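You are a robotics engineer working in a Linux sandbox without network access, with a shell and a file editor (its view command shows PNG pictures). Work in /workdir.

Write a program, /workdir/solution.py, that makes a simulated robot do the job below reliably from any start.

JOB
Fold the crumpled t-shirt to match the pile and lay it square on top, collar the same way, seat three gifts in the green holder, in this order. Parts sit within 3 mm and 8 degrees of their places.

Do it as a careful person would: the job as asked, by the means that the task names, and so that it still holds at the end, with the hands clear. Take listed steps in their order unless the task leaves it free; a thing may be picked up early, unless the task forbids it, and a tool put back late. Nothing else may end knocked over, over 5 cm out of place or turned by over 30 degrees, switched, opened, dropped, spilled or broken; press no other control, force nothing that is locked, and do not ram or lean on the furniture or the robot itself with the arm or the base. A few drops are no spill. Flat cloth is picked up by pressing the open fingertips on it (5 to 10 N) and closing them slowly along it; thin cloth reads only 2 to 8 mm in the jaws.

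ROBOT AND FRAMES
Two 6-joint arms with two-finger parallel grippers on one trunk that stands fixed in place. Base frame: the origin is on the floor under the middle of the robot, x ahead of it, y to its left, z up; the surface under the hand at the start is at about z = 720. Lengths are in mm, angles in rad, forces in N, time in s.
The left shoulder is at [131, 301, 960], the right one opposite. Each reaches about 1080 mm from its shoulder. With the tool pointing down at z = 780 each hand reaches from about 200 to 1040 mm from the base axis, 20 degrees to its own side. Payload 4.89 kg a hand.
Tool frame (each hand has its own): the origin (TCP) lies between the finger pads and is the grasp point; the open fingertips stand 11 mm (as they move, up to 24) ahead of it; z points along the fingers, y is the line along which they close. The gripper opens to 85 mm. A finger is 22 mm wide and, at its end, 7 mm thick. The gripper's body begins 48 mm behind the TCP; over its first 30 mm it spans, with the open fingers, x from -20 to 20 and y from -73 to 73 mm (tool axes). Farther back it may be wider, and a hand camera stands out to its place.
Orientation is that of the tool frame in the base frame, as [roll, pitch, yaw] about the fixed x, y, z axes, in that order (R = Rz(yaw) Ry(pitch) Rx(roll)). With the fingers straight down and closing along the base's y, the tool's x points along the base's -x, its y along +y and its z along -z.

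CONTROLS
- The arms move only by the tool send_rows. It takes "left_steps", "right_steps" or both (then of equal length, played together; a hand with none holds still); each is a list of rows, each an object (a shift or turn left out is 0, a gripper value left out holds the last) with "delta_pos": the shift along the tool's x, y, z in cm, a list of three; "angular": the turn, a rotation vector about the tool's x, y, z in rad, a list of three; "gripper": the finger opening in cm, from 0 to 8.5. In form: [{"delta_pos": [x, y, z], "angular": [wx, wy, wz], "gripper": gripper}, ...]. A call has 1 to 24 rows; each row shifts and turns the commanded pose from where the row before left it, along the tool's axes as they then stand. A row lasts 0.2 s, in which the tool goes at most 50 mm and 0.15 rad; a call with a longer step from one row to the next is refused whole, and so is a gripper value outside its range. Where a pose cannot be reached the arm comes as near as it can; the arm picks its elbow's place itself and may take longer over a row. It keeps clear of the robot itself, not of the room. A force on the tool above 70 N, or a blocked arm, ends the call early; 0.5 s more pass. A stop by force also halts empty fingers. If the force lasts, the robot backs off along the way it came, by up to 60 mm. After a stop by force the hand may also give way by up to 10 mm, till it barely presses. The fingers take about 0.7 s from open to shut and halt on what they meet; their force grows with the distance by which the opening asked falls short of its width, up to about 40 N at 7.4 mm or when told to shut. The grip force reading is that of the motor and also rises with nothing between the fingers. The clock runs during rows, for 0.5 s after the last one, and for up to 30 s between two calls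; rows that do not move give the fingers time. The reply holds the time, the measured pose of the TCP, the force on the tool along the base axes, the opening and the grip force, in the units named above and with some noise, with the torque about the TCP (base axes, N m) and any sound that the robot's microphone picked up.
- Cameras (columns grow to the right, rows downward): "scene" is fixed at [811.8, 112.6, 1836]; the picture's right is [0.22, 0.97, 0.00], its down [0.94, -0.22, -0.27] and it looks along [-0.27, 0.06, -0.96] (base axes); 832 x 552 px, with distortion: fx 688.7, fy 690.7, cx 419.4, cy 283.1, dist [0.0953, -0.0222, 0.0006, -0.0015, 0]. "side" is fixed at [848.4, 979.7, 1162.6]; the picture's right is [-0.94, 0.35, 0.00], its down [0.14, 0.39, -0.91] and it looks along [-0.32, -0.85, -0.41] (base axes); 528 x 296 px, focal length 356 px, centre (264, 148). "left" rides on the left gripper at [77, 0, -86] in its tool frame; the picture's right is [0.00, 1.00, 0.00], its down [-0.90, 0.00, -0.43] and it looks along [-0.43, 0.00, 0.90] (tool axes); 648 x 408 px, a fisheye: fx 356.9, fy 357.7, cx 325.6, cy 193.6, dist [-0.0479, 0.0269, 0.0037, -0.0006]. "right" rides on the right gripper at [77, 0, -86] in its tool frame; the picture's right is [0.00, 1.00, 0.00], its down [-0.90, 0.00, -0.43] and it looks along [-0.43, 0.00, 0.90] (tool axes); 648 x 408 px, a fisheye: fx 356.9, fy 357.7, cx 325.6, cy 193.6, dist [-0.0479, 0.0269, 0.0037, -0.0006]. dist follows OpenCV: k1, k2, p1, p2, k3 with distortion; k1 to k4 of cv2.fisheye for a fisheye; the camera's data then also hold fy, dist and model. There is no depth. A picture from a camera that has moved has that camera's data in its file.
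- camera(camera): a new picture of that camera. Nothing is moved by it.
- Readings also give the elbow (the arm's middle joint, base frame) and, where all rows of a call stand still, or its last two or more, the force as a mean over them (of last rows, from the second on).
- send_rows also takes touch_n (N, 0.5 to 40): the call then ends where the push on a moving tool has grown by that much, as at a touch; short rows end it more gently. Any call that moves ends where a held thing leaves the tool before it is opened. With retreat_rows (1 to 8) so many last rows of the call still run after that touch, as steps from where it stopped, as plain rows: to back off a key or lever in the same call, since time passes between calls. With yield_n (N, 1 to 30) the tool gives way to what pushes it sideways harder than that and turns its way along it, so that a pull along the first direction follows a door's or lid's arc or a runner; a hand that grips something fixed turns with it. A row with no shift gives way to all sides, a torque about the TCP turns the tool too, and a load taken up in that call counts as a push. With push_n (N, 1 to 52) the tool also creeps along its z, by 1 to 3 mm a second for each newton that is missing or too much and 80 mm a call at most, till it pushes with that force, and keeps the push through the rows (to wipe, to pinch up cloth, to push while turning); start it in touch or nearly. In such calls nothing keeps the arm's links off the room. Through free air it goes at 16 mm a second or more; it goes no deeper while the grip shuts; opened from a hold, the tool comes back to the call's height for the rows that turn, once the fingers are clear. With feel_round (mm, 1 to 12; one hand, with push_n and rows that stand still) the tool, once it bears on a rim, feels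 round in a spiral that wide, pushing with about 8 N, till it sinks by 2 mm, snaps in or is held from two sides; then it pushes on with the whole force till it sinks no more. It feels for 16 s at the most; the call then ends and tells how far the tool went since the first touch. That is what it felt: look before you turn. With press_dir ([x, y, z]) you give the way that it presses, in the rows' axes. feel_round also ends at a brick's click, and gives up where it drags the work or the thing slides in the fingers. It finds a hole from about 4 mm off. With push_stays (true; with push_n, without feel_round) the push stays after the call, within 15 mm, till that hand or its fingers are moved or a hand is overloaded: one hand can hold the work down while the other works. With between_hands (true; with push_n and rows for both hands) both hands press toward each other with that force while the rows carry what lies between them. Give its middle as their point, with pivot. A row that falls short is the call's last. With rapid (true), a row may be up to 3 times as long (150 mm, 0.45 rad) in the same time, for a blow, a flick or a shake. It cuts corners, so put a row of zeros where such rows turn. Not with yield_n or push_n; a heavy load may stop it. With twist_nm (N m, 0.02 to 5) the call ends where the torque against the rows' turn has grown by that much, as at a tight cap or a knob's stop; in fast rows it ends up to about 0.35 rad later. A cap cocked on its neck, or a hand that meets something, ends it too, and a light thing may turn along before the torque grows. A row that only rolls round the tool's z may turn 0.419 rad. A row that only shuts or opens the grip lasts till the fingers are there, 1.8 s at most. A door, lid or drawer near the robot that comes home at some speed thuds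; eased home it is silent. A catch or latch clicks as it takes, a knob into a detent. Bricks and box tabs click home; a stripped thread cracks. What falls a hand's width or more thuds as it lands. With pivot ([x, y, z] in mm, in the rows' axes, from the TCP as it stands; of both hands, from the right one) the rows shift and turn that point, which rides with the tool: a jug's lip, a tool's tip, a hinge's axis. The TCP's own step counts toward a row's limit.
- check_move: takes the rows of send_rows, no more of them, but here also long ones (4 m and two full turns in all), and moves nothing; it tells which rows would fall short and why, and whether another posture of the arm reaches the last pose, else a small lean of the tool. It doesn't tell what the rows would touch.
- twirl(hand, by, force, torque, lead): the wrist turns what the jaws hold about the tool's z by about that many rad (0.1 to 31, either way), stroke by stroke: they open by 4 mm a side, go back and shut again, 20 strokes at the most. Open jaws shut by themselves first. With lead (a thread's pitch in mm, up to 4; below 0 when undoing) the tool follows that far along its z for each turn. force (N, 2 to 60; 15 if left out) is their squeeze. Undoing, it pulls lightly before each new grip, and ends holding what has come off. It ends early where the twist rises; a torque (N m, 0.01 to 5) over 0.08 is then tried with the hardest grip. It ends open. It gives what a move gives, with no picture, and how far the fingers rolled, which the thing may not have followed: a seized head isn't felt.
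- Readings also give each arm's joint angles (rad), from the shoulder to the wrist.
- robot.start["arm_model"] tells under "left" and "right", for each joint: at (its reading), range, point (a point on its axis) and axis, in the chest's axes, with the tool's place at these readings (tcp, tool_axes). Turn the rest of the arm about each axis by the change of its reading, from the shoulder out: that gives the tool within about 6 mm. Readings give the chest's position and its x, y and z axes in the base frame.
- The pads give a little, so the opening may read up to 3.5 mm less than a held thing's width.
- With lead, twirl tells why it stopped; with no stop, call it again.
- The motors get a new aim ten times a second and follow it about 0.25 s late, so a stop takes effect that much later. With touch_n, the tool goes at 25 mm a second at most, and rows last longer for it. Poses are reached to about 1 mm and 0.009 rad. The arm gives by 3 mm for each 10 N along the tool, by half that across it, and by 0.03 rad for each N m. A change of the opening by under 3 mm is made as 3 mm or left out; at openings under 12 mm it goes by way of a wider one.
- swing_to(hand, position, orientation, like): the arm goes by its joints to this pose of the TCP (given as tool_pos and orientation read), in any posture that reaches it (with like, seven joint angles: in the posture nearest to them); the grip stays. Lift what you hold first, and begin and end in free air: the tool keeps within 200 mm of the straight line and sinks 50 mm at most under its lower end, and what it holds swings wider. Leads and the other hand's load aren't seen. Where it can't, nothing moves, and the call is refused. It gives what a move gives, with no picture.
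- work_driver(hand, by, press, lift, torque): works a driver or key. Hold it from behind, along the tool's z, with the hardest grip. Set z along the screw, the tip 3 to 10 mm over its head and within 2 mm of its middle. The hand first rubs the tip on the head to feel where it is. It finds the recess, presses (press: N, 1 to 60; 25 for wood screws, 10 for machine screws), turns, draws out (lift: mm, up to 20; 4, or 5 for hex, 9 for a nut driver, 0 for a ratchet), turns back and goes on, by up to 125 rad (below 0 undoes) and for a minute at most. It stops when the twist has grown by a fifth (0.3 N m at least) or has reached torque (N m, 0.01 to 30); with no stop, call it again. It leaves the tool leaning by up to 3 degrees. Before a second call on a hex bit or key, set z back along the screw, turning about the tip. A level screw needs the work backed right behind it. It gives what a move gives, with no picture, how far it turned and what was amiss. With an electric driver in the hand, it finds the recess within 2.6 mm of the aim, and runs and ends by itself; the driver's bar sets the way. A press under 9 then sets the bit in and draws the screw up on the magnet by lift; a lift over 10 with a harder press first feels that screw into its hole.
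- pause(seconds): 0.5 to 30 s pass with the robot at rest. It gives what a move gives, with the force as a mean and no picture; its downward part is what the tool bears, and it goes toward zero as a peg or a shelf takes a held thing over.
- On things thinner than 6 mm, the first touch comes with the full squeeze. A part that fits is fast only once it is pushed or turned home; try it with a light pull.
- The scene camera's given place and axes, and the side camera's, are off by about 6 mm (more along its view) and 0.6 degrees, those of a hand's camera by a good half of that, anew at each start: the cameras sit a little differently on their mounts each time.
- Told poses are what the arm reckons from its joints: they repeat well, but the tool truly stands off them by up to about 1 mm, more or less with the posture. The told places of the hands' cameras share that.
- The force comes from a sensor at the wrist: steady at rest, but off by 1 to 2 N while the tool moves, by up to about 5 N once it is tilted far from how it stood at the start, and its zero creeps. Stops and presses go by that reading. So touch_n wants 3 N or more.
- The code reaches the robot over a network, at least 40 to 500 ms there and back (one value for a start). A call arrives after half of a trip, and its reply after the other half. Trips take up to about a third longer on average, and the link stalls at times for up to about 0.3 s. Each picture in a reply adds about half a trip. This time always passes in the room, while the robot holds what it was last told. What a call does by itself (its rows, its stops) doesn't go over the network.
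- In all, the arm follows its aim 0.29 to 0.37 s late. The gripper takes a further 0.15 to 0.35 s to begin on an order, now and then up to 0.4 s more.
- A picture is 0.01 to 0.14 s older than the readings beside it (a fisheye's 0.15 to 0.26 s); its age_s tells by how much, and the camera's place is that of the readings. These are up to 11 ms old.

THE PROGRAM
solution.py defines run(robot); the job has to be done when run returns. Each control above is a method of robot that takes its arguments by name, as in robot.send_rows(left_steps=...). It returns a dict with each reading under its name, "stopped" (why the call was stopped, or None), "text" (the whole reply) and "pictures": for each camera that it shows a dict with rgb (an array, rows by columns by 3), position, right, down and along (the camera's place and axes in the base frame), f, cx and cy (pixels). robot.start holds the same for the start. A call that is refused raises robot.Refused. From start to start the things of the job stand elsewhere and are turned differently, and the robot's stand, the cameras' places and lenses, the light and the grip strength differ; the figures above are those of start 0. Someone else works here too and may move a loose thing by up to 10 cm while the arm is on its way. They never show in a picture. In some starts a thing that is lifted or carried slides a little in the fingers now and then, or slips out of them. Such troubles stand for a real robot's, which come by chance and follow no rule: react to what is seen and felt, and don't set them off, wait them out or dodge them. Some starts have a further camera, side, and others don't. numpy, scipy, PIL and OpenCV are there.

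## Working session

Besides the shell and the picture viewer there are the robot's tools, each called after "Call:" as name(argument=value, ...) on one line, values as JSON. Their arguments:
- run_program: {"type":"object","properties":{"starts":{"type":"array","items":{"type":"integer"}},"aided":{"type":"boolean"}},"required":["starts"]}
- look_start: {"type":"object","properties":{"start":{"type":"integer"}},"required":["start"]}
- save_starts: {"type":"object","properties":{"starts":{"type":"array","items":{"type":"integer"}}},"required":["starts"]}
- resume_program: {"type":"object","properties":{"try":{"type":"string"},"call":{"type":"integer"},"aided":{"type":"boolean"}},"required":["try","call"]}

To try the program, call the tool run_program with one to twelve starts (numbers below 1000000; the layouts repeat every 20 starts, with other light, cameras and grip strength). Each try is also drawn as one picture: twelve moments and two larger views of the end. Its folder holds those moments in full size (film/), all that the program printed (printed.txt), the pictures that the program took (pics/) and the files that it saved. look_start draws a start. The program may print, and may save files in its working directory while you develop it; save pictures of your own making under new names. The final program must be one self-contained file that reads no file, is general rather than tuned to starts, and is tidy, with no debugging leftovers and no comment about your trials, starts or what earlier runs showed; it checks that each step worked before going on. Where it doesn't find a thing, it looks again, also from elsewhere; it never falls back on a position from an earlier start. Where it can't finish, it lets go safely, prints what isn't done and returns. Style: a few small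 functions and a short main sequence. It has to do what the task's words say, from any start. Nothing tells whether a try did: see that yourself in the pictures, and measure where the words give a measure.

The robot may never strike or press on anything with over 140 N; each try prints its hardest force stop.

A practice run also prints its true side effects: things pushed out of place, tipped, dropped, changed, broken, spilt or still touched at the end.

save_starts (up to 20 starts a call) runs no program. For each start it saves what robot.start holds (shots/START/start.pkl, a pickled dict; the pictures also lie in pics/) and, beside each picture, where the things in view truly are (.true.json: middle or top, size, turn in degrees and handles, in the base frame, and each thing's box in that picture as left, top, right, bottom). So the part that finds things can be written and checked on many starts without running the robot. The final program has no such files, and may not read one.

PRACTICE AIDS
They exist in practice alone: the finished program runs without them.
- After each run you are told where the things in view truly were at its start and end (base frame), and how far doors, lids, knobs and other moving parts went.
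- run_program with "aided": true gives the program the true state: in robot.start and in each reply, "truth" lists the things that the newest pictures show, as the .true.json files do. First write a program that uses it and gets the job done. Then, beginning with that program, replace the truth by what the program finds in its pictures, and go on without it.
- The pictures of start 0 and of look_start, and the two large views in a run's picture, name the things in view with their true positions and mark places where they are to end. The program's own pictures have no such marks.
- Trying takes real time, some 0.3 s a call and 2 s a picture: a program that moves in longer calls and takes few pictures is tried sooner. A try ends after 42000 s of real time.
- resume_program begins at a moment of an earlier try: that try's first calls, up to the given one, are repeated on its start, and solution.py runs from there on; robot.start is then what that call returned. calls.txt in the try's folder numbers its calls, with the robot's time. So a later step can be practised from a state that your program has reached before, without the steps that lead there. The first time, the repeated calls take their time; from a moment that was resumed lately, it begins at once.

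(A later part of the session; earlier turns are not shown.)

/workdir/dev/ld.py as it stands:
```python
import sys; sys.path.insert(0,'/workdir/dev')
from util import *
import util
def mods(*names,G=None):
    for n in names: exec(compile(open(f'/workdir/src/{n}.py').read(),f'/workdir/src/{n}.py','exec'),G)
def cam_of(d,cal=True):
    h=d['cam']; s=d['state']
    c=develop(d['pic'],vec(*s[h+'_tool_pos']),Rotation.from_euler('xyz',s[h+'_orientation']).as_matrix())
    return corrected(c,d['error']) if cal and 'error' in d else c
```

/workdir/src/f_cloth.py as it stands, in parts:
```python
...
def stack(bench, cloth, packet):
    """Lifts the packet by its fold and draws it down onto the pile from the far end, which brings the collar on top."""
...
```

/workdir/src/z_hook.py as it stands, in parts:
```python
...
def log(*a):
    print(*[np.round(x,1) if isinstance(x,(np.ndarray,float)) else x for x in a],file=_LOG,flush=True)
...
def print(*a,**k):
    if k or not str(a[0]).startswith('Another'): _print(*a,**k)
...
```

```bash
cd /workdir && cat src/d_scene* src/e_gifts*
```

```text
# ---------------------------------------------------------------- the things on the table

BOARD = TABLE + 8
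PILE = (229, 189, TABLE + 50)       # length, width, top
HOLDER = (190, 120, TABLE + 22)
# Per gift: its size, and its pocket's place along the holder and toward the holder's lettering.
GIFTS = {'toothbrush case': ((150, 24, 22), (0, 30)),
         'toothpaste': ((100, 30, 28), (-33, -28)),
         'sticker roll': ((40, 40, 26), (60, -28))}


class Box:
    """A rectangle seen from above."""

    def __init__(self, centre, yaw, length, width):
        self.centre, self.yaw, self.length, self.width = at(centre, 0), yaw, length, width
        self.along, self.across = heading(yaw), heading(yaw + 90)

    def turned(self, yaw):
        box = Box(self.centre, yaw, self.length, self.width)
        box.upright = self.upright
        return box

    def point(self, u, v, z=0.0):
        return at(self.centre + u * self.along + v * self.across, z)

    def local(self, points):
        return (points - self.centre) @ self.along, (points - self.centre) @ self.across

    def corners(self, z=0.0, margin=0.0):
        return np.array([self.point(u * (self.length / 2 + margin), v * (self.width / 2 + margin), z)
                         for u, v in ((1, 1), (1, -1), (-1, -1), (-1, 1))])


def even_box(points):
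    """The box with the same middle and spread as the points' convex hull; yaw is that of its long side."""
    m = cv2.moments(cv2.convexHull(points[:, :2].astype(np.float32)))
    spread, ways = np.linalg.eigh(np.array([[m['mu20'], m['mu11']], [m['mu11'], m['mu02']]]) / m['m00'])
    return Box(vec(m['m10'], m['m01']) / m['m00'], bearing(ways[:, 1]), *np.sqrt(12 * spread[::-1]))


def tight_box(points, yaw=0.0):
    """The smallest box round the points, with its first side nearest to yaw."""
    centre, _, turn = cv2.minAreaRect(points[:, :2].astype(np.float32))
    box = Box(centre, nearest_turn(turn, yaw, 90), 0, 0)
    return Box(centre, box.yaw, *np.ptp(box.local(points), axis=1))


def area(outline):
    return cv2.contourArea(outline[:, :2].astype(np.float32))


def overview(rig):
    return rig.watch({h: view(h, vec(720, 350 * SIDE[h], TABLE), 680, -90 * SIDE[h]) for h in HANDS})


def from_above(rig, hand, box, z, distance, turn=0):
    """Plan of a thing from straight above it, with the picture's long side along the thing's."""
    yaw = nearest_turn(box.yaw + 90, -30 * SIDE[hand]) + turn
    return Plan(rig.watch({hand: view(hand, at(box.centre, z), distance, yaw, -14)}), box.centre, 200, z)


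def spot_table(plan):
    """The table top as a box, from its front edge."""
    x, y, _ = plan.cells[morph(plan.colour('table'), cv2.MORPH_OPEN, 7)].T
    if len(x) < 100000:
        raise Failed('the table was not found')
    front = np.percentile(x, 1) - 4
    right, left = np.percentile(y[x < front + 25], 0.2), np.percentile(y, 99.8)
    return Box(vec(front + 320, (left + right) / 2), 0, 640, left - right)


def spot_pile(plan, within):
    """The yellow blob that is most like a folded shirt."""
    blobs = plan.outlines(morph(plan.colour('yellow') & within, cv2.MORPH_OPEN, 9), 0.7 * PILE[0] * PILE[1])
    boxes = [(area(blob) / (box.length * box.width), box) for blob in blobs for box in [tight_box(blob)]]
    boxes = [(fill, box) for fill, box in boxes if fill > 0.8 and abs(box.length - PILE[0]) + abs(box.width - PILE[1]) < 70]
    return max(boxes, key=lambda pair: pair[0])[1] if boxes else None


def spot_holder(plan, within):
    """The holder, turned so that its lettering lies on the side of 'across'."""
    green = plan.colour('green') & within
    blobs = plan.outlines(morph(green, cv2.MORPH_OPEN, 3), 0.4 * HOLDER[0] * HOLDER[1])
    if not blobs:
        return None
    box = even_box(blobs[0])
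    u, v = box.local(plan.cells[~green & plan.seen])
    rims = [np.sum((np.abs(u) < 40) & (np.abs(side * v - 51) < 4)) for side in (1, -1)]
    return Box(box.centre, box.yaw + 180 * np.argmax(rims), box.length, box.width)


def roll_mask(plan, within):
    """The small white thing that stands out most from what lies round it."""
    light = np.where(plan.colour('pale'), np.maximum(plan.tint[..., 2], 0.3), 0.3).astype(np.float32)
    radius = np.hypot(*np.mgrid[-29:30, -29:30])
    inner, outer = [cv2.filter2D(light, -1, np.float32(ring / ring.sum()))
                    for ring in ((radius > 11) & (radius < 18), (radius > 24) & (radius < 29))]
    _, labels, stats, _ = cv2.connectedComponentsWithStats(np.uint8(plan.colour('red') | plan.colour('blue') | plan.colour('yellow')))
    others = morph((labels > 0) & (stats[labels, cv2.CC_STAT_AREA] > 400), cv2.MORPH_DILATE, 13)
    score = (inner - outer) * (within & ~morph(others, cv2.MORPH_CLOSE, 51))
    best = np.unravel_index(score.argmax(), score.shape)
    near = np.linalg.norm(plan.cells - plan.cells[best], axis=2) < 25
    return near & (light > inner[best] - 0.4 * score[best]) & (score[best] > 0.12)


def spot_gift(plan, within, name):
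    """A gift's top face, and whether that is its proper top."""
    length, width, _ = GIFTS[name][0]
    colour = {'toothbrush case': 'blue', 'toothpaste': 'red'}.get(name)
    mask = plan.colour(colour) & within if colour else roll_mask(plan, within)
    blobs = plan.outlines(morph(morph(mask, cv2.MORPH_CLOSE, 5), cv2.MORPH_OPEN, 5), 0.35 * length * width)
    if not blobs:
        return None
    box = even_box(blobs[0])
    u, v = box.local(plan.cells)
    if name == 'toothpaste':
        # Its top is red but for a white stripe along one side.
        stripes = [plan.tint[..., 2][(np.abs(u) < 40) & (np.abs(side * v - box.width / 2 - 4) < 2)].mean() for side in (1, -1)]
        upright = box.width < width - 4.5
        box = Box(box.point(0, upright * np.sign(stripes[0] - stripes[1]) * 4), box.yaw, box.length, box.width)
    elif name == 'toothbrush case':
        upright = (~mask)[(np.abs(u) < 35) & (np.abs(v) < 6)].mean() > 0.1
    else:
        upright = (~mask)[np.hypot(u, v) < 7].mean() > 0.8 and box.width > 30
    box.upright = upright
    return box


class Bench:
    """The table with its pile and holder, and the free lane between them."""

    def __init__(self, rig):
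        self.rig = rig
        self.cams = overview(rig)
        self.table = spot_table(Plan(self.cams, vec(750, 0), 620, TABLE))
        self.front = self.table.point(-self.table.length / 2, 0)[0]
        self.pile, self.holder = self.search('pile', spot_pile), self.search('holder', spot_holder)
        self.calibrate('left', self.holder.point(0, -60, HOLDER[2]))
        self.calibrate('right', at(self.pile.centre, PILE[2]))
        self.measure_pile()
        self.mid = (self.pile.corners(margin=10)[:, 1].max() + self.holder.corners()[:, 1].min()) / 2

    def lane(self, x, y=0.0, z=TABLE):
        """The point x behind the table's front edge and y to the left of the lane's middle."""
        return vec(self.front + x, self.mid + y, z)

    def in_lane(self, points):
        """Which points lie where the shirt needs room; its sleeves need more, near the front edge."""
        return np.abs(points[..., 1] - self.mid) < np.where(points[..., 0] < self.front + 280, 232, 185)

    def within(self, plan):
        return plan.cover(self.table.corners(margin=25))

    def search(self, name, spot, *args):
        """Finds a thing in the newest overview, else in a fresh one, else from nearer views all over the table."""
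        spots = [self.table.point(u, v, TABLE) for u in (-200, 100) for v in (300, 0, -300)]
        for look in [None, overview] + spots:
            if look is overview:
                self.cams = overview(self.rig)
            cams = self.cams if look is None or look is overview else self.glance(look)
            plan = Plan(cams, self.table.centre, 520, TABLE + 28)
            found = spot(plan, self.within(plan), *args)
            if found:
                return found
        raise Failed(f'the {name} was not found')

    def glance(self, point):
        hand = 'left' if point[1] > self.table.centre[1] else 'right'
        self.park(OTHER[hand])
        return self.rig.watch({hand: view(hand, point, 450)})

    def rest(self, hand):
        return vec(self.front, 480 * SIDE[hand], 1080), down(-30 * SIDE[hand])

    def park(self, *hands):
        self.rig.travel({h: self.rest(h) for h in hands}, speed=600)

    def back_off(self):
        """Sets down whatever is still held, opens the hands and parks them."""
        rig = self.rig
        for h in HANDS:
            with suppress(Failed):
                if rig.width(h) > 0.8 and rig.state[h + '_grasp_force'] > 4:
                    rig.move({h: [(at(rig.pose(h)[0], TABLE + 30), rig.pose(h)[1])]}, speed=25, touch_n=4)
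                rig.grip([h], min(rig.width(h) + 20, 85))
                self.park(h)

    def calibrate(self, hand, centre):
        side = SIDE[hand]
        cams = [self.rig.watch({hand: view(hand, centre, distance, yaw * side, tilt)})[0]
                for distance, yaw, tilt in ((300, -90, 15), (200, -90, -15), (220, 0, -15), (260, 80, 15), (300, 0, 25), (460, 0, 0))]
        self.rig.error[hand] = mounting_error(cams, centre)

    def measure_pile(self):
        plan = from_above(self.rig, 'right', self.pile, PILE[2] - 8, 420)
        self.pile = spot_pile(plan, self.within(plan)) or self.search('pile', spot_pile)


# ---------------------------------------------------------------- the gifts

BITE = 9                    # the fingertips hold a gift this far above its bottom
POCKET = HOLDER[2] - 9      # the height of the pockets' floors
EASY = 885                  # this far from its base an arm works with the fingers straight down


def distance(hand, points):
    return np.linalg.norm((points - arm_base(hand))[..., :2], axis=-1)


def measure(bench, hand, name, box):
    """A close look at a gift that was last seen as box; None if it is not there."""
    for _ in range(3):
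        plan = from_above(bench.rig, hand, box, TABLE + 4 + GIFTS[name][0][2], 240)
        last, box = box, spot_gift(plan, bench.within(plan), name)
        if box and name == 'sticker roll' and box.upright:
            box = box.turned(last.yaw)
        if not box or np.linalg.norm(box.centre - last.centre) < 10:
            return box
    return None


def find_gift(bench, name):
    """The gift and the hand that is to take it."""
    for _ in range(3):
        rough = bench.search(name, spot_gift, name)
        hand = 'left' if distance('left', rough.centre) < max(EASY, distance('right', rough.centre)) else 'right'
        bench.park(OTHER[hand])
        box = measure(bench, hand, name, rough.turned(0) if name == 'sticker roll' else rough)
        if box:
            return hand, box
        bench.cams = overview(bench.rig)
    raise Failed(f'the {name} was not found')


def jaw_pose(hand, box, z):
    return aim(hand, at(box.centre, z), nearest_turn(box.yaw, -40 * SIDE[hand]), level=True)


def let_go(rig, hand, name):
    rig.grip([hand], GIFTS[name][0][1] + 14)
    pos, rot = rig.pose(hand)
    rig.go({hand: [(pos - 25 * rot[:, 2], rot), (pos - 25 * rot[:, 2] + 40 * UP, rot)]}, speed=150)


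def take(rig, hand, name, box):
    """Feels for what a gift lies on and grips it, one on its side by its top; returns whether that is its usual hold."""
    length, width, height = GIFTS[name][0]
    span, bite = (width, BITE) if box.upright else (height, height - 8)
    # Where a finger lands on a neighbour, a long gift is tried near its ends and a round one from other sides.
    for way in (0, 1, -1):
        hold = Box(box.point(0.52 * way * (length - width), 0), box.yaw + 50 * way * (span == length), 0, 0)
        rig.travel({hand: jaw_pose(hand, hold, HOLDER[2] + height + 5)}, speed=600, grip=span + 14)
        rig.move({hand: [jaw_pose(hand, hold, TABLE - 2)]}, speed=30, touch_n=5)
        foot = rig.tip(hand)[2]
        log('foot', foot)  #dev
        if foot < HOLDER[2] + 2:
            break
    rig.move({hand: [jaw_pose(hand, hold, max(min(foot, BOARD) + bite, foot + 3))]}, speed=100)
    rig.grip([hand], span - 5)
    if abs(rig.width(hand) - span) > 4 or rig.state[hand + '_grasp_force'] < 5:
        raise Failed(f'the {name} was not gripped')
    return way == 0 and foot < BOARD + 5


def lower(rig, hand, box, floor, rim):
    """Lowers the held gift at box from above rim to floor; returns whether it got there."""
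    lean = np.hypot(*rig.pose(hand)[1][:2, 2])
    rig.travel({hand: jaw_pose(hand, box, rim + BITE + 10 + 75 * lean)}, clear=TABLE + 82 + 100 * lean, speed=250)
    if 'left the tool' in (rig.move({hand: [jaw_pose(hand, box, floor + BITE)]}, speed=15, touch_n=4) or ''):
        raise Failed('the gift slipped out of the fingers')
    return rig.tip(hand)[2] < floor + BITE + 3.5


def insert(rig, hand, pocket):
    """Lowers the held gift into its pocket, and a little to each side where it meets the rim."""
    return any(lower(rig, hand, Box(pocket.point(u, v), pocket.yaw, 0, 0), POCKET + 1, HOLDER[2])
               for u, v in ((0, 0), (0, 1.6), (0, -1.6), (1.8, 0), (-1.8, 0)))


def sits_low(rig, hand, name, pocket):
    """Presses lightly on the gift; returns whether its top is as low as when it stands level on its pocket's floor."""
    top = POCKET + GIFTS[name][0][2]
    rig.go({hand: [jaw_pose(hand, pocket, top + 22)]}, grip=12, rest=3)
    rig.move({hand: [jaw_pose(hand, pocket, top - 3)]}, speed=15, touch_n=4)
    felt = rig.tip(hand)[2]
    log('foot top', felt - top)  #dev
    rig.go({hand: [rig.raised(hand, TABLE + 130)]})
    return felt < top + 2.5


def free_spot(bench, name, wish, hands, aside=False):
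    """The free flat place nearest to wish that these hands reach; aside keeps it out of the lane, on the side of wish."""
    length, width, _ = GIFTS[name][0]
    plan = Plan(bench.cams, bench.table.centre, 480, TABLE)
    inside = plan.cover(bench.table.corners(margin=-8))
    if aside:
        inside &= ~bench.in_lane(plan.cells) & ((plan.cells[..., 1] > bench.mid) == (wish[1] > bench.mid))
    board = plan.colour('pale') & ~morph(roll_mask(plan, inside), cv2.MORPH_DILATE, 15)
    free = np.any([cv2.erode(np.uint8(morph(mask, cv2.MORPH_CLOSE, 5) & inside), np.ones((width + 44, length + 16)))
                   for mask in (plan.colour('table'), board)], axis=0)
    spots = plan.cells[free & np.all([distance(h, plan.cells) < EASY + 30 for h in hands], axis=0)]
    return Box(spots[np.linalg.norm(spots - at(wish, TABLE), axis=1).argmin()], 90, 0, 0) if len(spots) else None


def set_down(bench, hand, name, spot):
    lower(bench.rig, hand, spot, TABLE - 3, BOARD)
    let_go(bench.rig, hand, name)


def tip_over(bench, hand, name, spot):
    """Stands the held gift on an edge, past its balance, and draws back so that it sinks onto its next face."""
    rig, roll = bench.rig, np.radians(58)
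    rot = Rotation.from_rotvec(-roll * spot.along).as_matrix() @ jaw_pose(hand, spot, TABLE)[1]
    pos = at(spot.centre, TABLE + (GIFTS[name][0][2] - 8) * np.cos(roll) + rig.width(hand) / 2 * np.sin(roll)) - FINGER * rot[:, 2]
    rig.travel({hand: (pos + 20 * UP, rot)}, speed=250)
    rig.move({hand: [(pos - 5 * UP, rot)]}, speed=15, touch_n=4)
    pos = rig.pose(hand)[0]
    rig.move({hand: [(pos + back * spot.across + z * UP, rot) for back, z in ((10, 1), (32, 3))]}, speed=25, grip=rig.width(hand) + 5)
    rig.go({hand: [rig.raised(hand, TABLE + 90)]})


def clear_lane(bench):
    """Moves the gifts out of the way of the shirt."""
    for name in GIFTS:
        for _ in range(3):
            try:
                if not bench.in_lane(bench.search(name, spot_gift, name).corners()).any():
                    break
                hand, box = find_gift(bench, name)
                spot = free_spot(bench, name, box.centre, [hand], aside=True)
                if not spot:
                    break
                take(bench.rig, hand, name, box)
                set_down(bench, hand, name, spot)
            except Failed:
                bench.back_off()
            bench.cams = overview(bench.rig)


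def find_pocket(bench, name):
    for _ in range(3):
        plan = from_above(bench.rig, 'left', bench.holder, HOLDER[2], 290)
        box = spot_holder(plan, bench.within(plan))
        if box and np.linalg.norm(box.centre - bench.holder.centre) < 20:
            bench.holder = box
            return Box(box.point(*GIFTS[name][1]), box.yaw, 0, 0)
        bench.cams = overview(bench.rig)
        bench.holder = bench.search('holder', spot_holder)
    raise Failed('the holder was not found')


def seat(bench, name):
    """Brings a gift into its pocket; one that is far off, on its side or will not go in is first laid in the lane."""
    rig, seated = bench.rig, False
    for _ in range(16):
        if rig.state['clock'] > CAP[1]: break  #dev
        try:
            bench.cams = overview(rig)
            pocket = find_pocket(bench, name)
            hand, box = find_gift(bench, name)
            log('gift', name, box.centre, box.yaw, box.length, box.width, box.upright, '| pocket', pocket.centre, SPY.truth.get(name))  #dev
            if seated and box.upright and np.linalg.norm(box.centre - pocket.centre) < 3:
                return
            seated, spot = False, free_spot(bench, name, vec(bench.front + 120, 30), HANDS) or box
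            ready = take(rig, hand, name, box) and hand == 'left' and distance(hand, box.centre) < EASY + 30
            if not box.upright:
                tip_over(bench, hand, name, spot)
            elif ready and insert(rig, hand, pocket):
                let_go(rig, hand, name)
                seated = sits_low(rig, hand, name, pocket)
            else:
                set_down(bench, hand, name, spot)
        except Failed as reason:
            print(f'Another try at the {name}: {reason}')
            bench.back_off()
    raise Failed(f'the {name} is not in its pocket')
```

```bash
cd /workdir && cat src/f_cloth* src/x_final.py; cat mk.sh mkfinal.sh
```

```text
# ---------------------------------------------------------------- seeing and handling cloth

class Cloth:
    """The shirt as it lies, seen from above."""

    def __init__(self, plan):
        blobs = plan.outlines(morph(morph(plan.colour('yellow'), cv2.MORPH_CLOSE, 5), cv2.MORPH_OPEN, 5), 3000)
        if not blobs:
            raise Failed('the shirt was not found')
        self.outline = blobs[0]
        inside = plan.cover(self.outline)
        self.cells = plan.cells[inside]
        self.centre = self.cells.mean(0)
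        self.logo = plan.cells[morph(plan.colour('pale') & inside, cv2.MORPH_OPEN, 7)]

    def tip(self, way, outward=0.0):
        """The point that lies farthest along way (and from the middle), and the way into the cloth from there."""
        offsets = self.outline - self.centre
        point = self.outline[np.argmax(offsets @ way + outward * np.linalg.norm(offsets, axis=1))]
        return point, unit(self.cells[np.linalg.norm(self.cells - point, axis=1) < 40].mean(0) - point)

    def edge(self, point, way, width=10):
        """Where the cloth ends along way, in the band of that half width through point."""
        band = self.cells[np.abs((self.cells - point) @ np.cross(UP, way)) < width]
        if not len(band):
            raise Failed('the shirt is out of shape')
        return at(point + way * np.percentile((band - point) @ way, 99.8), TABLE)


def survey(bench, point=None, hands=HANDS, z=TABLE + 4):
    """Looks at the cloth round a point from both sides."""
    point = bench.lane(240) if point is None else point
    poses = {h: view(h, point + 120 * SIDE[h] * (len(hands) - 1) * Y, 260 + 130 * len(hands), -90 * SIDE[h]) for h in hands}
    cams = bench.rig.watch(poses)
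    for cam in cams:
        hide(cam, np.r_[bench.pile.corners(TABLE, 12), bench.pile.corners(PILE[2], 12)])
    return Cloth(Plan(cams, point, 420, z))


def jaw_yaw(hand, point, inward):
    """The yaw that closes most nearly along inward and still lets both fingertips reach the point."""
    out = bearing(point - arm_base(hand))
    for yaw in np.linspace(nearest_turn(bearing(inward) + 90, out), out, 19):
        if shortfall(hand, aim(hand, point, yaw, level=True)) < 3:
            break
    return yaw


def pinch(rig, spots, opening=32, depth=10, askew=0, follow=1, lean=0):
    """Pinches the cloth's edge; spots gives each hand its point there and the way inward. Returns the hands' yaws."""
    yaws = {h: jaw_yaw(h, point, heading(bearing(inward) + askew)) for h, (point, inward) in spots.items()}
    ways = {h: heading(yaws[h] + 90) * (heading(yaws[h] + 90) @ inward) * follow for h, (_, inward) in spots.items()}

    def over(hand, inside, z, back=0):
        point, inward = spots[hand]
        return aim(hand, point + inside * inward + back * unit(at(arm_base(hand) - point, 0)) + z * UP, yaws[hand], True, lean)
    rig.go({h: [rig.raised(h, over(h, depth, 90)[0][2]), over(h, depth, 90, 60), over(h, depth, 35)] for h in spots},
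           speed=550, grip=opening, rest=2)
    for inside in (depth, depth + 0.4 * opening, depth + 0.8 * opening):
        if inside > depth:
            rig.grip(spots, opening)
            rig.move({h: [rig.raised(h, over(h, inside, 20)[0][2]), over(h, inside, 20)] for h in spots}, speed=150)
        rig.move({h: [over(h, inside, 3)] for h in spots}, speed=50, touch_n=12)
        # The hand follows the outer finger, so that the inner one stays where it presses.
        rig.rows({h: [{}] * 2 + [{'delta_pos': (rig.pose(h)[1].T @ ways[h] * opening / 60).tolist(), 'gripper': opening * share}
                                 for share in (0.06, 0, 0)] + [{}] for h in spots}, push_n=7)
        spots = {h: spot for h, spot in spots.items() if not holds(rig, h) or rig.state[h + '_grasp_force'] < 2}
        if not spots:
            return yaws
        log('MISS', list(spots))  #dev
    raise Failed('the fingers did not catch the cloth')


def holds(rig, hand):
    return 0.8 < rig.width(hand) < 15


def carry(rig, paths, speed=200, lean=0):
    """Takes the pinched cloth along; paths gives each hand its list of fingertip points and yaws."""
    rig.go({h: [within_reach(h, aim(h, tip, yaw, least=lean)) for tip, yaw in path] for h, path in paths.items()}, speed=speed)
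    if not all(holds(rig, h) for h in paths):
        raise Failed('the cloth slipped out of the fingers')


def release(rig, ways, opening=18, stroke=30):
    """Opens a little and leaves along each hand's way, which strokes the pinched edge flat."""
    rig.grip(ways, opening)
    poses = {h: rig.pose(h) for h in ways}
    rig.go({h: [(pos + stroke * ways[h] + z * UP, rot) for z in (6, 60)] for h, (pos, rot) in poses.items()}, speed=200, grip=opening + 6)


def drop_in_lane(bench):
    """Parts the hands and trails the cloth that they still hold down into the lane; returns the way to its loose end."""
    rig = bench.rig
    holding = [h for h in HANDS if holds(rig, h) and rig.tip(h)[2] > TABLE + 20][:1]
    empty = [h for h in HANDS if h not in holding]
    rig.grip(empty, 30)
    for h in empty:
        pos, rot = rig.pose(h)
        rig.move({h: [(pos + 30 * UP, rot)]})
        rig.move({h: [(pos + 40 * UP + 120 * unit(at(bench.rest(h)[0] - pos, 0)), rot)]})
    bench.park(*empty)
    for h in holding:
        rig.move({h: [aim(h, at(rig.tip(h), 1280), 0), aim(h, bench.lane(330, -100 * SIDE[h], 1280), 0)]})
        rig.move({h: [aim(h, bench.lane(x, y * SIDE[h], z), 0) for x, y, z in ((330, -100, 1200), (70, 150, 780))]}, speed=250)
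        rig.grip([h], 40)
        return X - SIDE[h] * Y
    return -Y


# ---------------------------------------------------------------- opening the shirt out

def take_ends(bench, side):
    """Lifts the shirt by a tip on that side and trails it, so that the other hand can take its far end."""
    rig = bench.rig
    cloth = survey(bench)
    bench.park('right')
    point, inward = cloth.tip(side, outward=1)
    # A small, slanting bite takes the tip alone and not what lies next to it.
    pinch(rig, {'left': (at(point, TABLE), inward)}, opening=26, depth=5, askew=-47, follow=0)
    tail, way = bench.lane(270, -140), heading(115)
    carry(rig, {'left': [(at(cloth.centre + (point - cloth.centre) / 2, 1000), -30), (at(cloth.centre, 1300), -30), (at(tail, 1300), -30)]}, 400)
    carry(rig, {'left': [(at(tail, 1240), -30), (at(tail + 360 * way, 1030), 0)]}, 250)
    point, inward = survey(bench, tail + 50 * way, ['right']).tip(-way)
    span = np.linalg.norm(rig.tip('left') - point) - 25
    log('span', span)  #dev
    if span < 350:
        raise Failed('the shirt does not hang by a corner')
    pinch(rig, {'right': (at(point, TABLE), inward)})
    return min(span, 440)


def take_sleeves(bench, cloth):
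    """On a shirt that lies folded along its diagonal, takes the far sleeve and the near one on the other side."""
    far = max(HANDS, key=lambda h: (cloth.tip(X + 0.6 * SIDE[h] * Y)[0] - cloth.centre) @ (X + 0.6 * SIDE[h] * Y))
    tips = {far: cloth.tip(X + 0.6 * SIDE[far] * Y), OTHER[far]: cloth.tip(-0.6 * X - SIDE[far] * Y)}
    pinch(bench.rig, {h: (at(point, TABLE), inward) for h, (point, inward) in tips.items()}, depth=18)
    return min(np.linalg.norm(tips['left'][0] - tips['right'][0]) - 20, 400)


def lay_out(bench, span):
    """Spreads the shirt between the hands and draws it down onto the table toward the robot."""
    rig = bench.rig
    carry(rig, {h: [(at(rig.tip(h), max(rig.tip(h)[2], 950)), 0), (bench.lane(300, SIDE[h] * span / 2, 1150), 0),
                    (bench.lane(390, SIDE[h] * span / 2, 1130), 0)] for h in HANDS}, 350)
    carry(rig, {h: [(bench.lane(x, SIDE[h] * span * share / 2, z), 0)
                    for x, z, share in ((400, 1080, 1), (90, 800, 1), (55, 770, 0.95), (55, 740, 0.85))] for h in HANDS})
    release(rig, {h: SIDE[h] * Y for h in HANDS}, stroke=15)
    return survey(bench)


def find_hem(cloth):
    """The hem as a box without length, if it lies straight along the cloth's far side."""
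    left, right = [cloth.tip(X + side * Y)[0] for side in (1, -1)]
    hem = Box((left + right) / 2, bearing(left - right) - 90, 0, np.linalg.norm(left - right))
    u, v = hem.local(cloth.cells)
    filled = np.sum((u > -90) & (u < -10) & (np.abs(v) < hem.width / 2 - 10)) / (80 * (hem.width - 20))
    log('hem', hem.centre, hem.yaw, hem.width, 'over', u.max(), 'fill', round(filled, 2))  #dev
    return hem if 255 < hem.width < 335 and abs(hem.yaw) < 35 and u.max() < 22 and filled > 0.9 else None


def lay_by_hem(bench, hem):
    """Hangs the shirt by its hem in front of the table and draws it over the edge, which smooths it."""
    rig = bench.rig
    pinch(rig, {h: (hem.point(-16, SIDE[h] * hem.width / 2, TABLE), -SIDE[h] * hem.across) for h in HANDS})
    half = min(hem.width / 2 - 16, 134)
    for path, speed in ((((280, 900), (50, 1120), (-40, 1170)), 350), (((-40, 1000), (130, 860), (366, 770), (426, 730)), 200)):
        carry(rig, {h: [(bench.lane(x, SIDE[h] * half, z), 0) for x, z in path] for h in HANDS}, speed)
    release(rig, {h: SIDE[h] * Y for h in HANDS})
    return survey(bench)


def find_body(cloth):
    """The box from collar to hem, if the shirt lies flat with its hem on the far side."""
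    hem = find_hem(cloth)
    if not hem:
        return None
    u, v = hem.local(cloth.cells)
    neck = hem.point(u.min(), np.mean(np.percentile(v[u < u.min() + 45], [2, 98])))
    body = Box((neck + hem.centre) / 2, bearing(hem.centre - neck), -u.min(), hem.width)
    u, v = body.local(cloth.cells)
    filled = np.sum((np.abs(u - 25) < 175) & (np.abs(v) < 145)) / (350 * 290)
    log('body', body.centre, body.yaw, body.length, body.width, 'fill', round(filled, 3), 'logo', len(cloth.logo))  #dev
    return body if 405 < body.length < 460 and filled > 0.975 and abs(body.yaw - hem.yaw) < 6 else None


def open_out(bench, side):
    """Lays the shirt flat on its front, with the collar toward the robot."""
    cloth = lay_out(bench, take_ends(bench, side))
    for _ in range(2):
        if not find_hem(cloth):
            cloth = lay_out(bench, take_sleeves(bench, cloth))
    for _ in range(2):
        hem = find_hem(cloth)
        if not hem or len(cloth.logo) > 1000:
            break
        cloth = lay_by_hem(bench, hem)
        body = find_body(cloth)
        if body and len(cloth.logo) < 1000:
            return cloth, body
    raise Failed('the shirt does not lie flat on its front')


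# ---------------------------------------------------------------- folding and stacking

CREASE = 91         # the side folds lie this far from the shirt's middle at the shoulders,
HEM_CREASE = 72     # and this far at the hem


def fold(rig, spots, crease, way, height, lean=0):
    """Turns the cloth at spots over, along way, about the line through crease."""
    yaws = pinch(rig, spots, lean=lean)
    paths = {}
    for h, yaw in yaws.items():
        start, turn = rig.tip(h), 2 * (nearest_turn(bearing(way) + 90, yaw) - yaw)
        half = (crease - start) @ way
        paths[h] = [(at(start + way * half * (1 - np.cos(a)), TABLE + height * a / np.pi + (0.6 * half + 10) * np.sin(a)), yaw + turn * a / np.pi)
                    for a in np.linspace(0, np.pi, 9)[1:]]
    carry(rig, paths, 170, lean)
    release(rig, {h: way for h in spots})


def fold_side(bench, cloth, body, hand):
    """Folds in one side by its corner of the hem and its shoulder; the flap is deeper at the hem, so that it stays shut."""
    out = SIDE[hand] * body.across
    hem, shoulder = body.point(body.length / 2 - 22, 0), body.point(body.length / 2 - 362, 0)
    way = -unit(out + body.along * (CREASE - HEM_CREASE) / 340)
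    # The leaning fingers touch with their near corner, which has to lie inside the slanting shoulder.
    spots = {hand: (cloth.edge(hem, out), way), OTHER[hand]: (cloth.edge(shoulder, out, 5) + 9 * body.along, way)}
    fold(bench.rig, spots, shoulder + CREASE * out, way, 14, lean=25)


def tuck_in(bench, body):
    """Folds in what still sticks out at the sides."""
    for _ in range(4):
        cloth = survey(bench, at(body.centre, TABLE))
        over = {h: (cloth.tip(SIDE[h] * body.across)[0] - body.centre) @ body.across * SIDE[h] - CREASE for h in HANDS}
        hand = max(over, key=over.get)
        log('over', {h: round(o) for h, o in over.items()})  #dev
        if over[hand] < 15:
            return cloth
        out = SIDE[hand] * body.across
        fold(bench.rig, {hand: (at(cloth.tip(out)[0], TABLE), -out)}, body.centre + (CREASE + min(over[hand] - 38, 0)) * out, -out, 18)
    raise Failed('the sides did not stay folded')


def fold_half(bench, cloth, body):
    """Folds the hem up to the shoulders."""
    hem = body.point(body.length / 2 - 30, 0)
    inner = {h: cloth.edge(hem, SIDE[h] * body.across) - 20 * SIDE[h] * body.across for h in HANDS}
    spots = {h: (cloth.edge(inner[h], body.along), -body.along) for h in HANDS}
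    log('hem hands', np.linalg.norm(inner['left'] - inner['right']))  #dev
    fold(bench.rig, spots, body.point(24, 0), -body.along, 24, lean=24)


def find_packet(bench, body):
    """The folded shirt and its box."""
    cloth = survey(bench, body.point(-100, 0, TABLE), z=TABLE + 10)
    box = tight_box(cloth.outline, body.yaw)
    log('packet', box.centre, box.yaw, box.length, box.width, round(len(cloth.cells) / box.length / box.width, 2))  #dev
    if abs(box.length - PILE[0]) > 25 or abs(box.width - PILE[1]) > 25 or len(cloth.cells) < 0.82 * box.length * box.width:
        raise Failed('the folded shirt does not match the pile')
    return cloth, box


def stack(bench, cloth, packet):
    """Lifts the packet by its fold and draws it down onto the pile from the far end, which brings the collar on top."""
    rig, pile = bench.rig, bench.pile
    fold_end = packet.point(packet.length / 2 - 30, 0)
    inner = {h: cloth.edge(fold_end, SIDE[h] * packet.across) - 19 * SIDE[h] * packet.across for h in HANDS}
    pinch(rig, {h: (cloth.edge(inner[h], packet.along), -packet.along) for h in HANDS}, opening=42, depth=13, lean=18)
    half = np.linalg.norm(rig.tip('left') - rig.tip('right')) / 2
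    hang, near = packet.length - 25, 25 - packet.length / 2

    def held(box, u, z, tilt=0.0, curl=1):
        """Both hands' places; tilt swings the top of the hanging packet to the left, curl bows it so that it stays shut."""
        v, w = half * np.cos(tilt) - curl, half * np.sin(tilt)
        return {h: (box.point(u - 8 * curl, 0.8 * hang * np.sin(tilt) + SIDE[h] * v, z - SIDE[h] * w),
                    box.yaw - (90 - 20 * curl) * SIDE[h]) for h in HANDS}

    def paths(*places):
        return {h: [place[h] for place in places] for h in HANDS}
    for far, tilt in [(near + hang + 6 - min(k, 14), 0.005 * max(k - 6, 0)) for k in range(70)]:
        if shortfall('left', aim('left', *held(pile, far, 980, tilt)['left'])) < 8:
            break
    log('far', far, 'tilt', np.degrees(tilt), 'hang', hang, 'half', half)  #dev
    carry(rig, paths(held(packet, packet.length / 2 - 80, 830), held(packet, 50 - packet.length / 2, 950),
                     held(packet, 50 - packet.length / 2, 1020), held(pile, far, PILE[2] + hang + 40, tilt)), 250, 18)
    carry(rig, paths(held(pile, far, PILE[2] + hang - 8, tilt), held(pile, near + 45, PILE[2] + 40, tilt / 5, curl=0),
                     held(pile, near, PILE[2] + 14, curl=0)), 120, 18)
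    release(rig, {h: -pile.along for h in HANDS}, 24, 36)


def lies_neatly(bench):
    """Whether the shirt lies on the pile with its print up and in the middle, and with nothing sticking out."""
    bench.park('left')
    pile, cloth = bench.pile, Cloth(from_above(bench.rig, 'right', bench.pile, PILE[2] + 10, 470))
    if len(cloth.logo) < 1000:
        return False
    u, v = pile.local(cloth.outline)
    over = max(np.abs(u).max() - pile.length / 2, np.abs(v).max() - pile.width / 2)
    u, v = np.mean(pile.local(cloth.logo), axis=1)
    log('neat: over', over, 'logo', u, v, len(cloth.logo))  #dev
    bench.rig.watch({'right': view('right', at(bench.pile.centre, 780), 300, 0, 55)})  #dev
    return over < 19 and abs(v) < 15 and 8 < u < 50


def take_off(bench):
    """Lifts the shirt off the pile by its collar."""
    pile = bench.pile
    pinch(bench.rig, {'right': (pile.point(pile.length / 2 - 60, 0, PILE[2]), pile.across)}, follow=0)
    carry(bench.rig, {'right': [(pile.point(0, 0, 1000), 0)]})


def fold_and_stack(bench, side):
    cloth, body = open_out(bench, side)
    fold_side(bench, cloth, body, 'left')
    fold_side(bench, survey(bench, at(body.centre, TABLE)), body, 'right')
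    fold_half(bench, tuck_in(bench, body), body)
    bench.park('left')
    bench.measure_pile()
    stack(bench, *find_packet(bench, body))


def do_shirt(bench, tries=12):
    """Folds the shirt and stacks it; after a step that failed, it is opened out anew."""
    side = 0.25 * Y
    for number in range(tries):
        if bench.rig.state['clock'] > CAP[0]: break  #dev
        try:
            if number:
                side = drop_in_lane(bench)
                bench.cams = overview(bench.rig)
            clear_lane(bench)
            fold_and_stack(bench, side)
            if lies_neatly(bench):
                return
            if number > tries - 5:
                break
            if bench.rig.state['clock'] > CAP[0]: break  #dev
            print('Another try at the shirt: it does not lie neatly on the pile')
            take_off(bench)
        except Failed as reason:
            print(f'Another try at the shirt: {reason}')
    raise Failed('the shirt does not lie neatly folded on its pile')


# ---------------------------------------------------------------- the job

def run(robot):
    try:
        bench = Bench(Rig(robot))
    except Failed as reason:
        print(f'Nothing is done: {reason}')
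        return
    for step, *args in [(do_shirt,)] + [(seat, name) for name in GIFTS]:
        try:
            step(bench, *args)
        except Failed as reason:
            print(f'Not done: {reason}')
            bench.back_off()
    bench.back_off()
#!/bin/bash
# dev build: ./mk.sh main
cd /workdir; cat src/a_core.py src/b_rig.py src/c_see.py src/d_scene.py src/e_gifts.py src/f_cloth.py src/${1:-x_main}.py src/z_hook.py > solution.py; python dev/names.py; python -c "compile(open('solution.py').read(),'s','exec')"
#!/bin/bash
cd /workdir; cat src/a_core.py src/b_rig.py src/c_see.py src/d_scene.py src/e_gifts.py src/f_cloth.py src/x_final.py | grep -v '#dev' > solution.py; python dev/names.py; grep -n 'log(\|SPY\|CAP\b' solution.py | grep -v 'np.log('; wc -l solution.py
```

```bash
cd /workdir && cat dev/cl.py; cat src/z_hook.py; ls runs/018_start480/pics; cat runs/018_start480/printed.txt runs/018_start480/calls.txt; ls shots | tr '\n' ' '
```

```text
exec(open('/workdir/dev/ld.py').read()); mods('a_core','b_rig','c_see','d_scene','e_gifts','f_cloth',G=globals())
import lay,re
log=lambda *a:None
def rgbplan(cams,centre,half,z):
    p=Plan([{**c,'tint':c['rgb'].astype(np.float32)} for c in cams],centre,half,z); return p,np.ascontiguousarray(np.uint8(p.tint))
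def px(plan,p): return tuple(int(v) for v in (np.array(p)-plan.origin)[1::-1])
def groups(run,who='survey'):
    out=[]
    for d in pics(run,who):
        if out and out[-1][-1]['n']==d['n']-1: out[-1].append(d)
        else: out.append([d])
    return out
def info(run):
    m=re.search(r'^mid (\S+) front (\S+)',open(f'/workdir/runs/{run}/log.txt').read(),re.M); return float(m[2]),float(m[1])
def tile(ds,centre,half,size,z=724,name='',marks=()):
    plan,im=rgbplan([cam_of(d) for d in ds],centre,half,z); k=size/(2*half)
    im=np.ascontiguousarray(cv2.resize(im[::-1,::-1],(size,size),interpolation=cv2.INTER_AREA))
    P=lambda p:tuple(int((2*half-v)*k) for v in px(plan,p))
    t=ds[-1]['truth'].get('yellow t-shirt')
    if t and 'own_corners' in t:
        for c,p in zip('0123n',t['own_corners']+[t['neck']]): x,y=P(p); cv2.circle(im,(x,y),2,(255,0,0),-1); cv2.putText(im,c,(x+2,y-2),0,.4,(255,0,0),1)
    for a,b in marks: cv2.line(im,P(a),P(b),(0,0,255),1)
    return label(im,name or f"{ds[0]['n']} {ds[0]['who'].split('/')[-2]}")
def story(run,size=300,skip=0):
    f,m=info(run); return [tile(g,vec(f+240,m),300,size,name=f"{run[9:]} #{g[0]['n']} {g[0]['who'].split('/')[-2]}") for g in groups(run)[skip:]]


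# ================= development hook (not part of the final program)
import time as _time, pickle as _pickle, inspect as _inspect, traceback as _tb
_LOG=open('log.txt','w')
def log(*a):
    print(*[np.round(x,1) if isinstance(x,(np.ndarray,float)) else x for x in a],file=_LOG,flush=True)
_KEYS=('tool_pos','orientation','ft_force','wrist_torque','width','grasp_force','joint angles','elbow')
class Spy:
    def __init__(s,robot):
        s._r=robot; s.start=robot.start; s.Refused=robot.Refused; s.n=0; s.t0=_time.time(); s.last=robot.start
        s.truth={}; s._take(robot.start)
        s.number=int(__import__('os').getcwd().split('start')[-1]) if 'start' in __import__('os').getcwd() else 0; s.layout=s.number%20
        log('start',s.number,_time.ctime())
    def _take(s,r):
        for t in sorted(r.get('truth',[]),key=lambda t:t['centre'][2]):
            if t['name'].startswith('folded') and t['centre'][2]<750: continue
            s.truth[t['name']]=t
    def __getattr__(s,name):
        def call(**k):
            who=[f.function for f in _inspect.stack()[1:] if f.filename==_inspect.stack()[0].filename]
            who='/'.join(w for w in who[::-1] if w not in ('run','_run','rows','move','go','look','grip','travel','watch','<dictcomp>','<listcomp>','<lambda>','<genexpr>','attempt','__init__'))
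            try: r=getattr(s._r,name)(**k)
            except s.Refused as e: log('REFUSED',who,e); raise
            s.n+=1; s._take(r)
            I=lambda v:' '.join(f'{x:.0f}' for x in v)
            msg=f"#{s.n} {who} {'CAM '+k['camera'] if name=='camera' else ''}"
            if 'left_tool_pos' in r:
                s.last=r; msg+=f"T{_time.time()-s.t0:.0f} c{r['clock']} {(r['stopped'] or '')[:90]}"
                for h in HANDS:
                    if h+'_steps' in k or k.get('hand')==h: msg+=f" {h[0].upper()}[{I(r[h+'_tool_pos'])}] F[{I(r[h+'_ft_force'])}] w{r[h+'_width']} g{r[h+'_grasp_force']:.0f}"
                extra=[l for l in r['text'].split('\n') if l and not l.startswith(tuple(h+'_'+x for h in HANDS for x in _KEYS)+('chest','clock','stopped','stops so far','left joints allow','right joints allow','left_mean','right_mean'))]
                if extra: msg+=' !! '+' '.join(extra)[:240]
            t=next((t for t in r.get('truth',[]) if t['name']=='yellow t-shirt' and 'own_corners' in t),None)
            if t and (name=='camera'): msg+=' | '+' | '.join(I(c) for c in t['own_corners'])+f" | n {I(t['neck'])} o{t['lies_open']} top{t['top_z']:.0f}"
            if name=='camera':
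                _pickle.dump(dict(pic=r['pictures'][k['camera']],truth=dict(s.truth),who=who,cam=k['camera'],error=RIG.error.get(k['camera']),state={a:b for a,b in s.last.items() if a.startswith(HANDS)}),open(f'p_{s.n:03d}.pkl','wb'))
            log(msg)
            return r
        return call
_init=Rig.__init__
def _new(s,r):
    global RIG; RIG=s; _init(s,r)
Rig.__init__=_new
Failed.__init__=lambda s,m:(Exception.__init__(s,m),log('FAILED:',m))[0]
_run=run
CAP=[560,1200]
_B=Bench.__init__
def _b(s,r):
    _B(s,r); log('mid',s.mid,'front',s.front,'pile',s.pile.centre,s.pile.yaw)
Bench.__init__=_b
_print=print
def print(*a,**k):
    if k or not str(a[0]).startswith('Another'): _print(*a,**k)
def run(robot):
    global SPY
    SPY=Spy(robot)
    try: _run(SPY)
    except Exception: log(_tb.format_exc()); print(_tb.format_exc()[-80:])
    log('end',_time.ctime())
000_left.json
000_left.png
000_right.json
000_right.png
000_scene.json
000_scene.png
000_side.json
000_side.png
002_left.json
002_left.png
003_right.json
003_right.png
Nothing is done: the table is not in view
1 2.9 s send_rows
2 3.2 s camera
3 3.7 s camera
0 1 10 11 12 13 14 15 16 17 18 19 2 3 4 5 6 7 8 9 
```

```bash
cd /workdir && python -c "
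import cv2,numpy as np
ims=[cv2.imread('runs/018_start480/pics/'+n) for n in ('002_left.png','003_right.png','000_left.png','000_right.png')]
cv2.imwrite('view/a.png',np.vstack([np.hstack(ims[:2]),np.hstack(ims[2:])]))
for im in ims:
    r,g,b=np.log(cv2.GaussianBlur(im[...,::-1].astype(np.float32),(0,0),.6)+4).transpose(2,0,1)
    h,e=np.histogram(b-r,np.arange(-.5,1.3,.1)); print(np.round(h/h.sum(),2))
"; cat dev/ld.py
```

```text
[0.   0.   0.   0.34 0.2  0.13 0.01 0.01 0.03 0.26 0.01 0.   0.   0.
 0.   0.   0.  ]
[0.41 0.27 0.08 0.01 0.01 0.02 0.2  0.   0.   0.   0.   0.   0.   0.
 0.   0.   0.  ]
[0.   0.   0.   0.56 0.13 0.07 0.01 0.01 0.02 0.18 0.01 0.   0.   0.
 0.   0.01 0.  ]
[0.37 0.1  0.07 0.01 0.01 0.03 0.41 0.   0.   0.   0.   0.   0.   0.
 0.   0.   0.  ]
import sys; sys.path.insert(0,'/workdir/dev')
from util import *
import util
def mods(*names,G=None):
    for n in names: exec(compile(open(f'/workdir/src/{n}.py').read(),f'/workdir/src/{n}.py','exec'),G)
def cam_of(d,cal=True):
    h=d['cam']; s=d['state']
    c=develop(d['pic'],vec(*s[h+'_tool_pos']),Rotation.from_euler('xyz',s[h+'_orientation']).as_matrix())
    return corrected(c,d['error']) if cal and 'error' in d else c
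```

View /workdir/view/a.png

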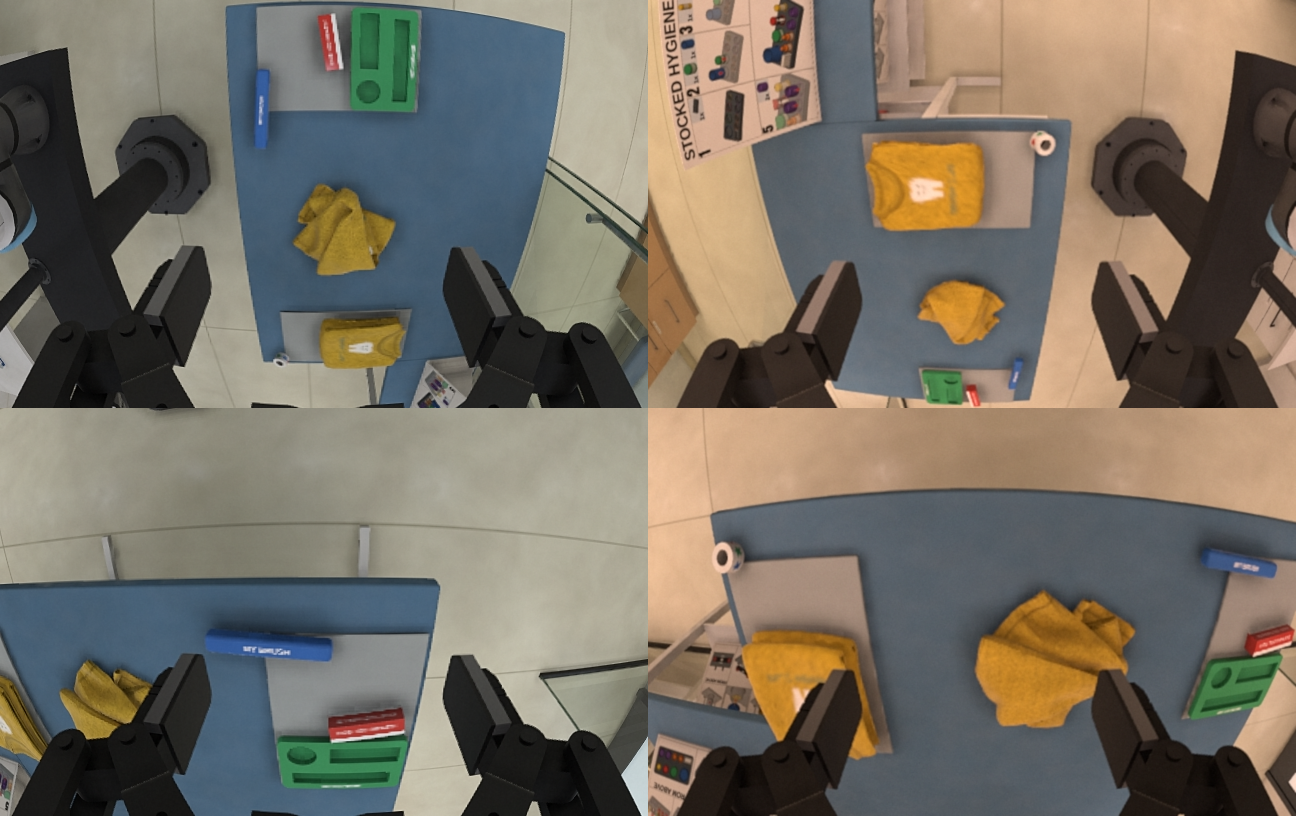

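```bash
cd /workdir && cat > dev/cast.py <<'E'
import glob,cv2,numpy as np,re,os
rows=[]
for run in sorted(glob.glob('runs/01[5-8]_*'))[::2]:
    for h in ('left','right'):
        v=[]
        for f in sorted(glob.glob(run+f'/pics/*_{h}.png')):
            im=cv2.imread(f)[::2,::2,::-1]
            r,g,b=np.log(cv2.GaussianBlur(im.astype(np.float32),(0,0),.6)+4).transpose(2,0,1)
            t=np.abs(b-r-.52)<.28
            if t.mean()>.002: v.append((*np.median(np.stack([r-g,b-g,g],-1)[t],0),t.mean()))
        if len(v)>3:
            v=np.array(v); print(run[5:],h[0],len(v),'med',np.round(np.median(v,0),2),'ptp',np.round(np.ptp(v,axis=0),2)[:3],'minshare',round(v[:,3].min(),3))
E
python dev/cast.py
```

```text
015_start261 l 34 med [-0.3   0.2   4.63  0.35] ptp [0.02 0.01 0.25] minshare 0.216
015_start261 r 27 med [-0.34  0.2   4.55  0.31] ptp [0.02 0.01 0.19] minshare 0.188
015_start265 l 35 med [-0.32  0.19  4.72  0.35] ptp [0.02 0.02 0.21] minshare 0.254
015_start265 r 27 med [-0.35  0.23  4.85  0.33] ptp [0.02 0.01 0.24] minshare 0.231
015_start270 l 35 med [-0.31  0.21  4.77  0.37] ptp [0.02 0.01 0.23] minshare 0.266
015_start270 r 28 med [-0.31  0.22  4.72  0.32] ptp [0.01 0.01 0.22] minshare 0.181
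015_start272 l 38 med [-0.3   0.14  4.82  0.35] ptp [0.02 0.02 0.23] minshare 0.224
015_start272 r 28 med [-0.28  0.13  4.61  0.3 ] ptp [0.01 0.01 0.18] minshare 0.172
015_start276 l 41 med [-0.31  0.18  4.67  0.36] ptp [0.02 0.01 0.16] minshare 0.237
015_start276 r 29 med [-0.24  0.17  4.62  0.3 ] ptp [0.01 0.01 0.19] minshare 0.17
015_start278 l 39 med [-0.34  0.24  4.75  0.36] ptp [0.02 0.02 0.2 ] minshare 0.227
015_start278 r 29 med [-0.3   0.22  4.77  0.31] ptp [0.01 0.01 0.19] minshare 0.186
016_start300 l 24 med [-0.27  0.16  4.62  0.34] ptp [0.02 0.01 0.23] minshare 0.231
016_start300 r 16 med [-0.29  0.17  4.57  0.22] ptp [0.   0.01 0.19] minshare 0.187
016_start330 l 72 med [-0.35  0.22  4.84  0.38] ptp [0.02 0.01 0.21] minshare 0.28
016_start330 r 34 med [-0.29  0.2   4.86  0.21] ptp [0.01 0.01 0.17] minshare 0.213
016_start344 l 17 med [-0.28  0.13  4.72  0.35] ptp [0.02 0.01 0.23] minshare 0.174
016_start344 r 12 med [-0.26  0.12  4.71  0.32] ptp [0.01 0.01 0.2 ] minshare 0.221
017_start397 l 27 med [-0.32  0.19  4.71  0.38] ptp [0.02 0.01 0.12] minshare 0.224
017_start397 r 15 med [-0.31  0.19  4.8   0.28] ptp [0.01 0.   0.2 ] minshare 0.256
017_start464 l 19 med [-0.29  0.15  4.7   0.41] ptp [0.02 0.01 0.17] minshare 0.188
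017_start464 r 12 med [-0.26  0.15  4.72  0.33] ptp [0.01 0.01 0.18] minshare 0.225
018_start482 l 47 med [-0.3   0.17  4.75  0.33] ptp [0.02 0.01 0.23] minshare 0.174
018_start482 r 40 med [-0.27  0.14  4.79  0.29] ptp [0.01 0.01 0.19] minshare 0.19
018_start484 l 39 med [-0.28  0.17  4.58  0.36] ptp [0.02 0.01 0.27] minshare 0.156
018_start484 r 28 med [-0.29  0.15  4.65  0.31] ptp [0.01 0.01 0.2 ] minshare 0.175
018_start487 l 35 med [-0.26  0.17  4.67  0.35] ptp [0.02 0.01 0.21] minshare 0.17
018_start487 r 28 med [-0.29  0.18  4.79  0.33] ptp [0.01 0.01 0.21] minshare 0.18
018_start491 l 45 med [-0.29  0.15  4.65  0.35] ptp [0.03 0.01 0.32] minshare 0.195
018_start491 r 32 med [-0.28  0.13  4.72  0.29] ptp [0.02 0.01 0.23] minshare 0.166
018_start494 l 36 med [-0.31  0.23  4.81  0.35] ptp [0.03 0.01 0.23] minshare 0.261
018_start494 r 26 med [-0.33  0.25  4.77  0.32] ptp [0.02 0.01 0.15] minshare 0.225
018_start499 l 38 med [-0.29  0.14  4.8   0.34] ptp [0.03 0.02 0.21] minshare 0.201
018_start499 r 29 med [-0.27  0.14  4.75  0.3 ] ptp [0.01 0.01 0.27] minshare 0.195
```

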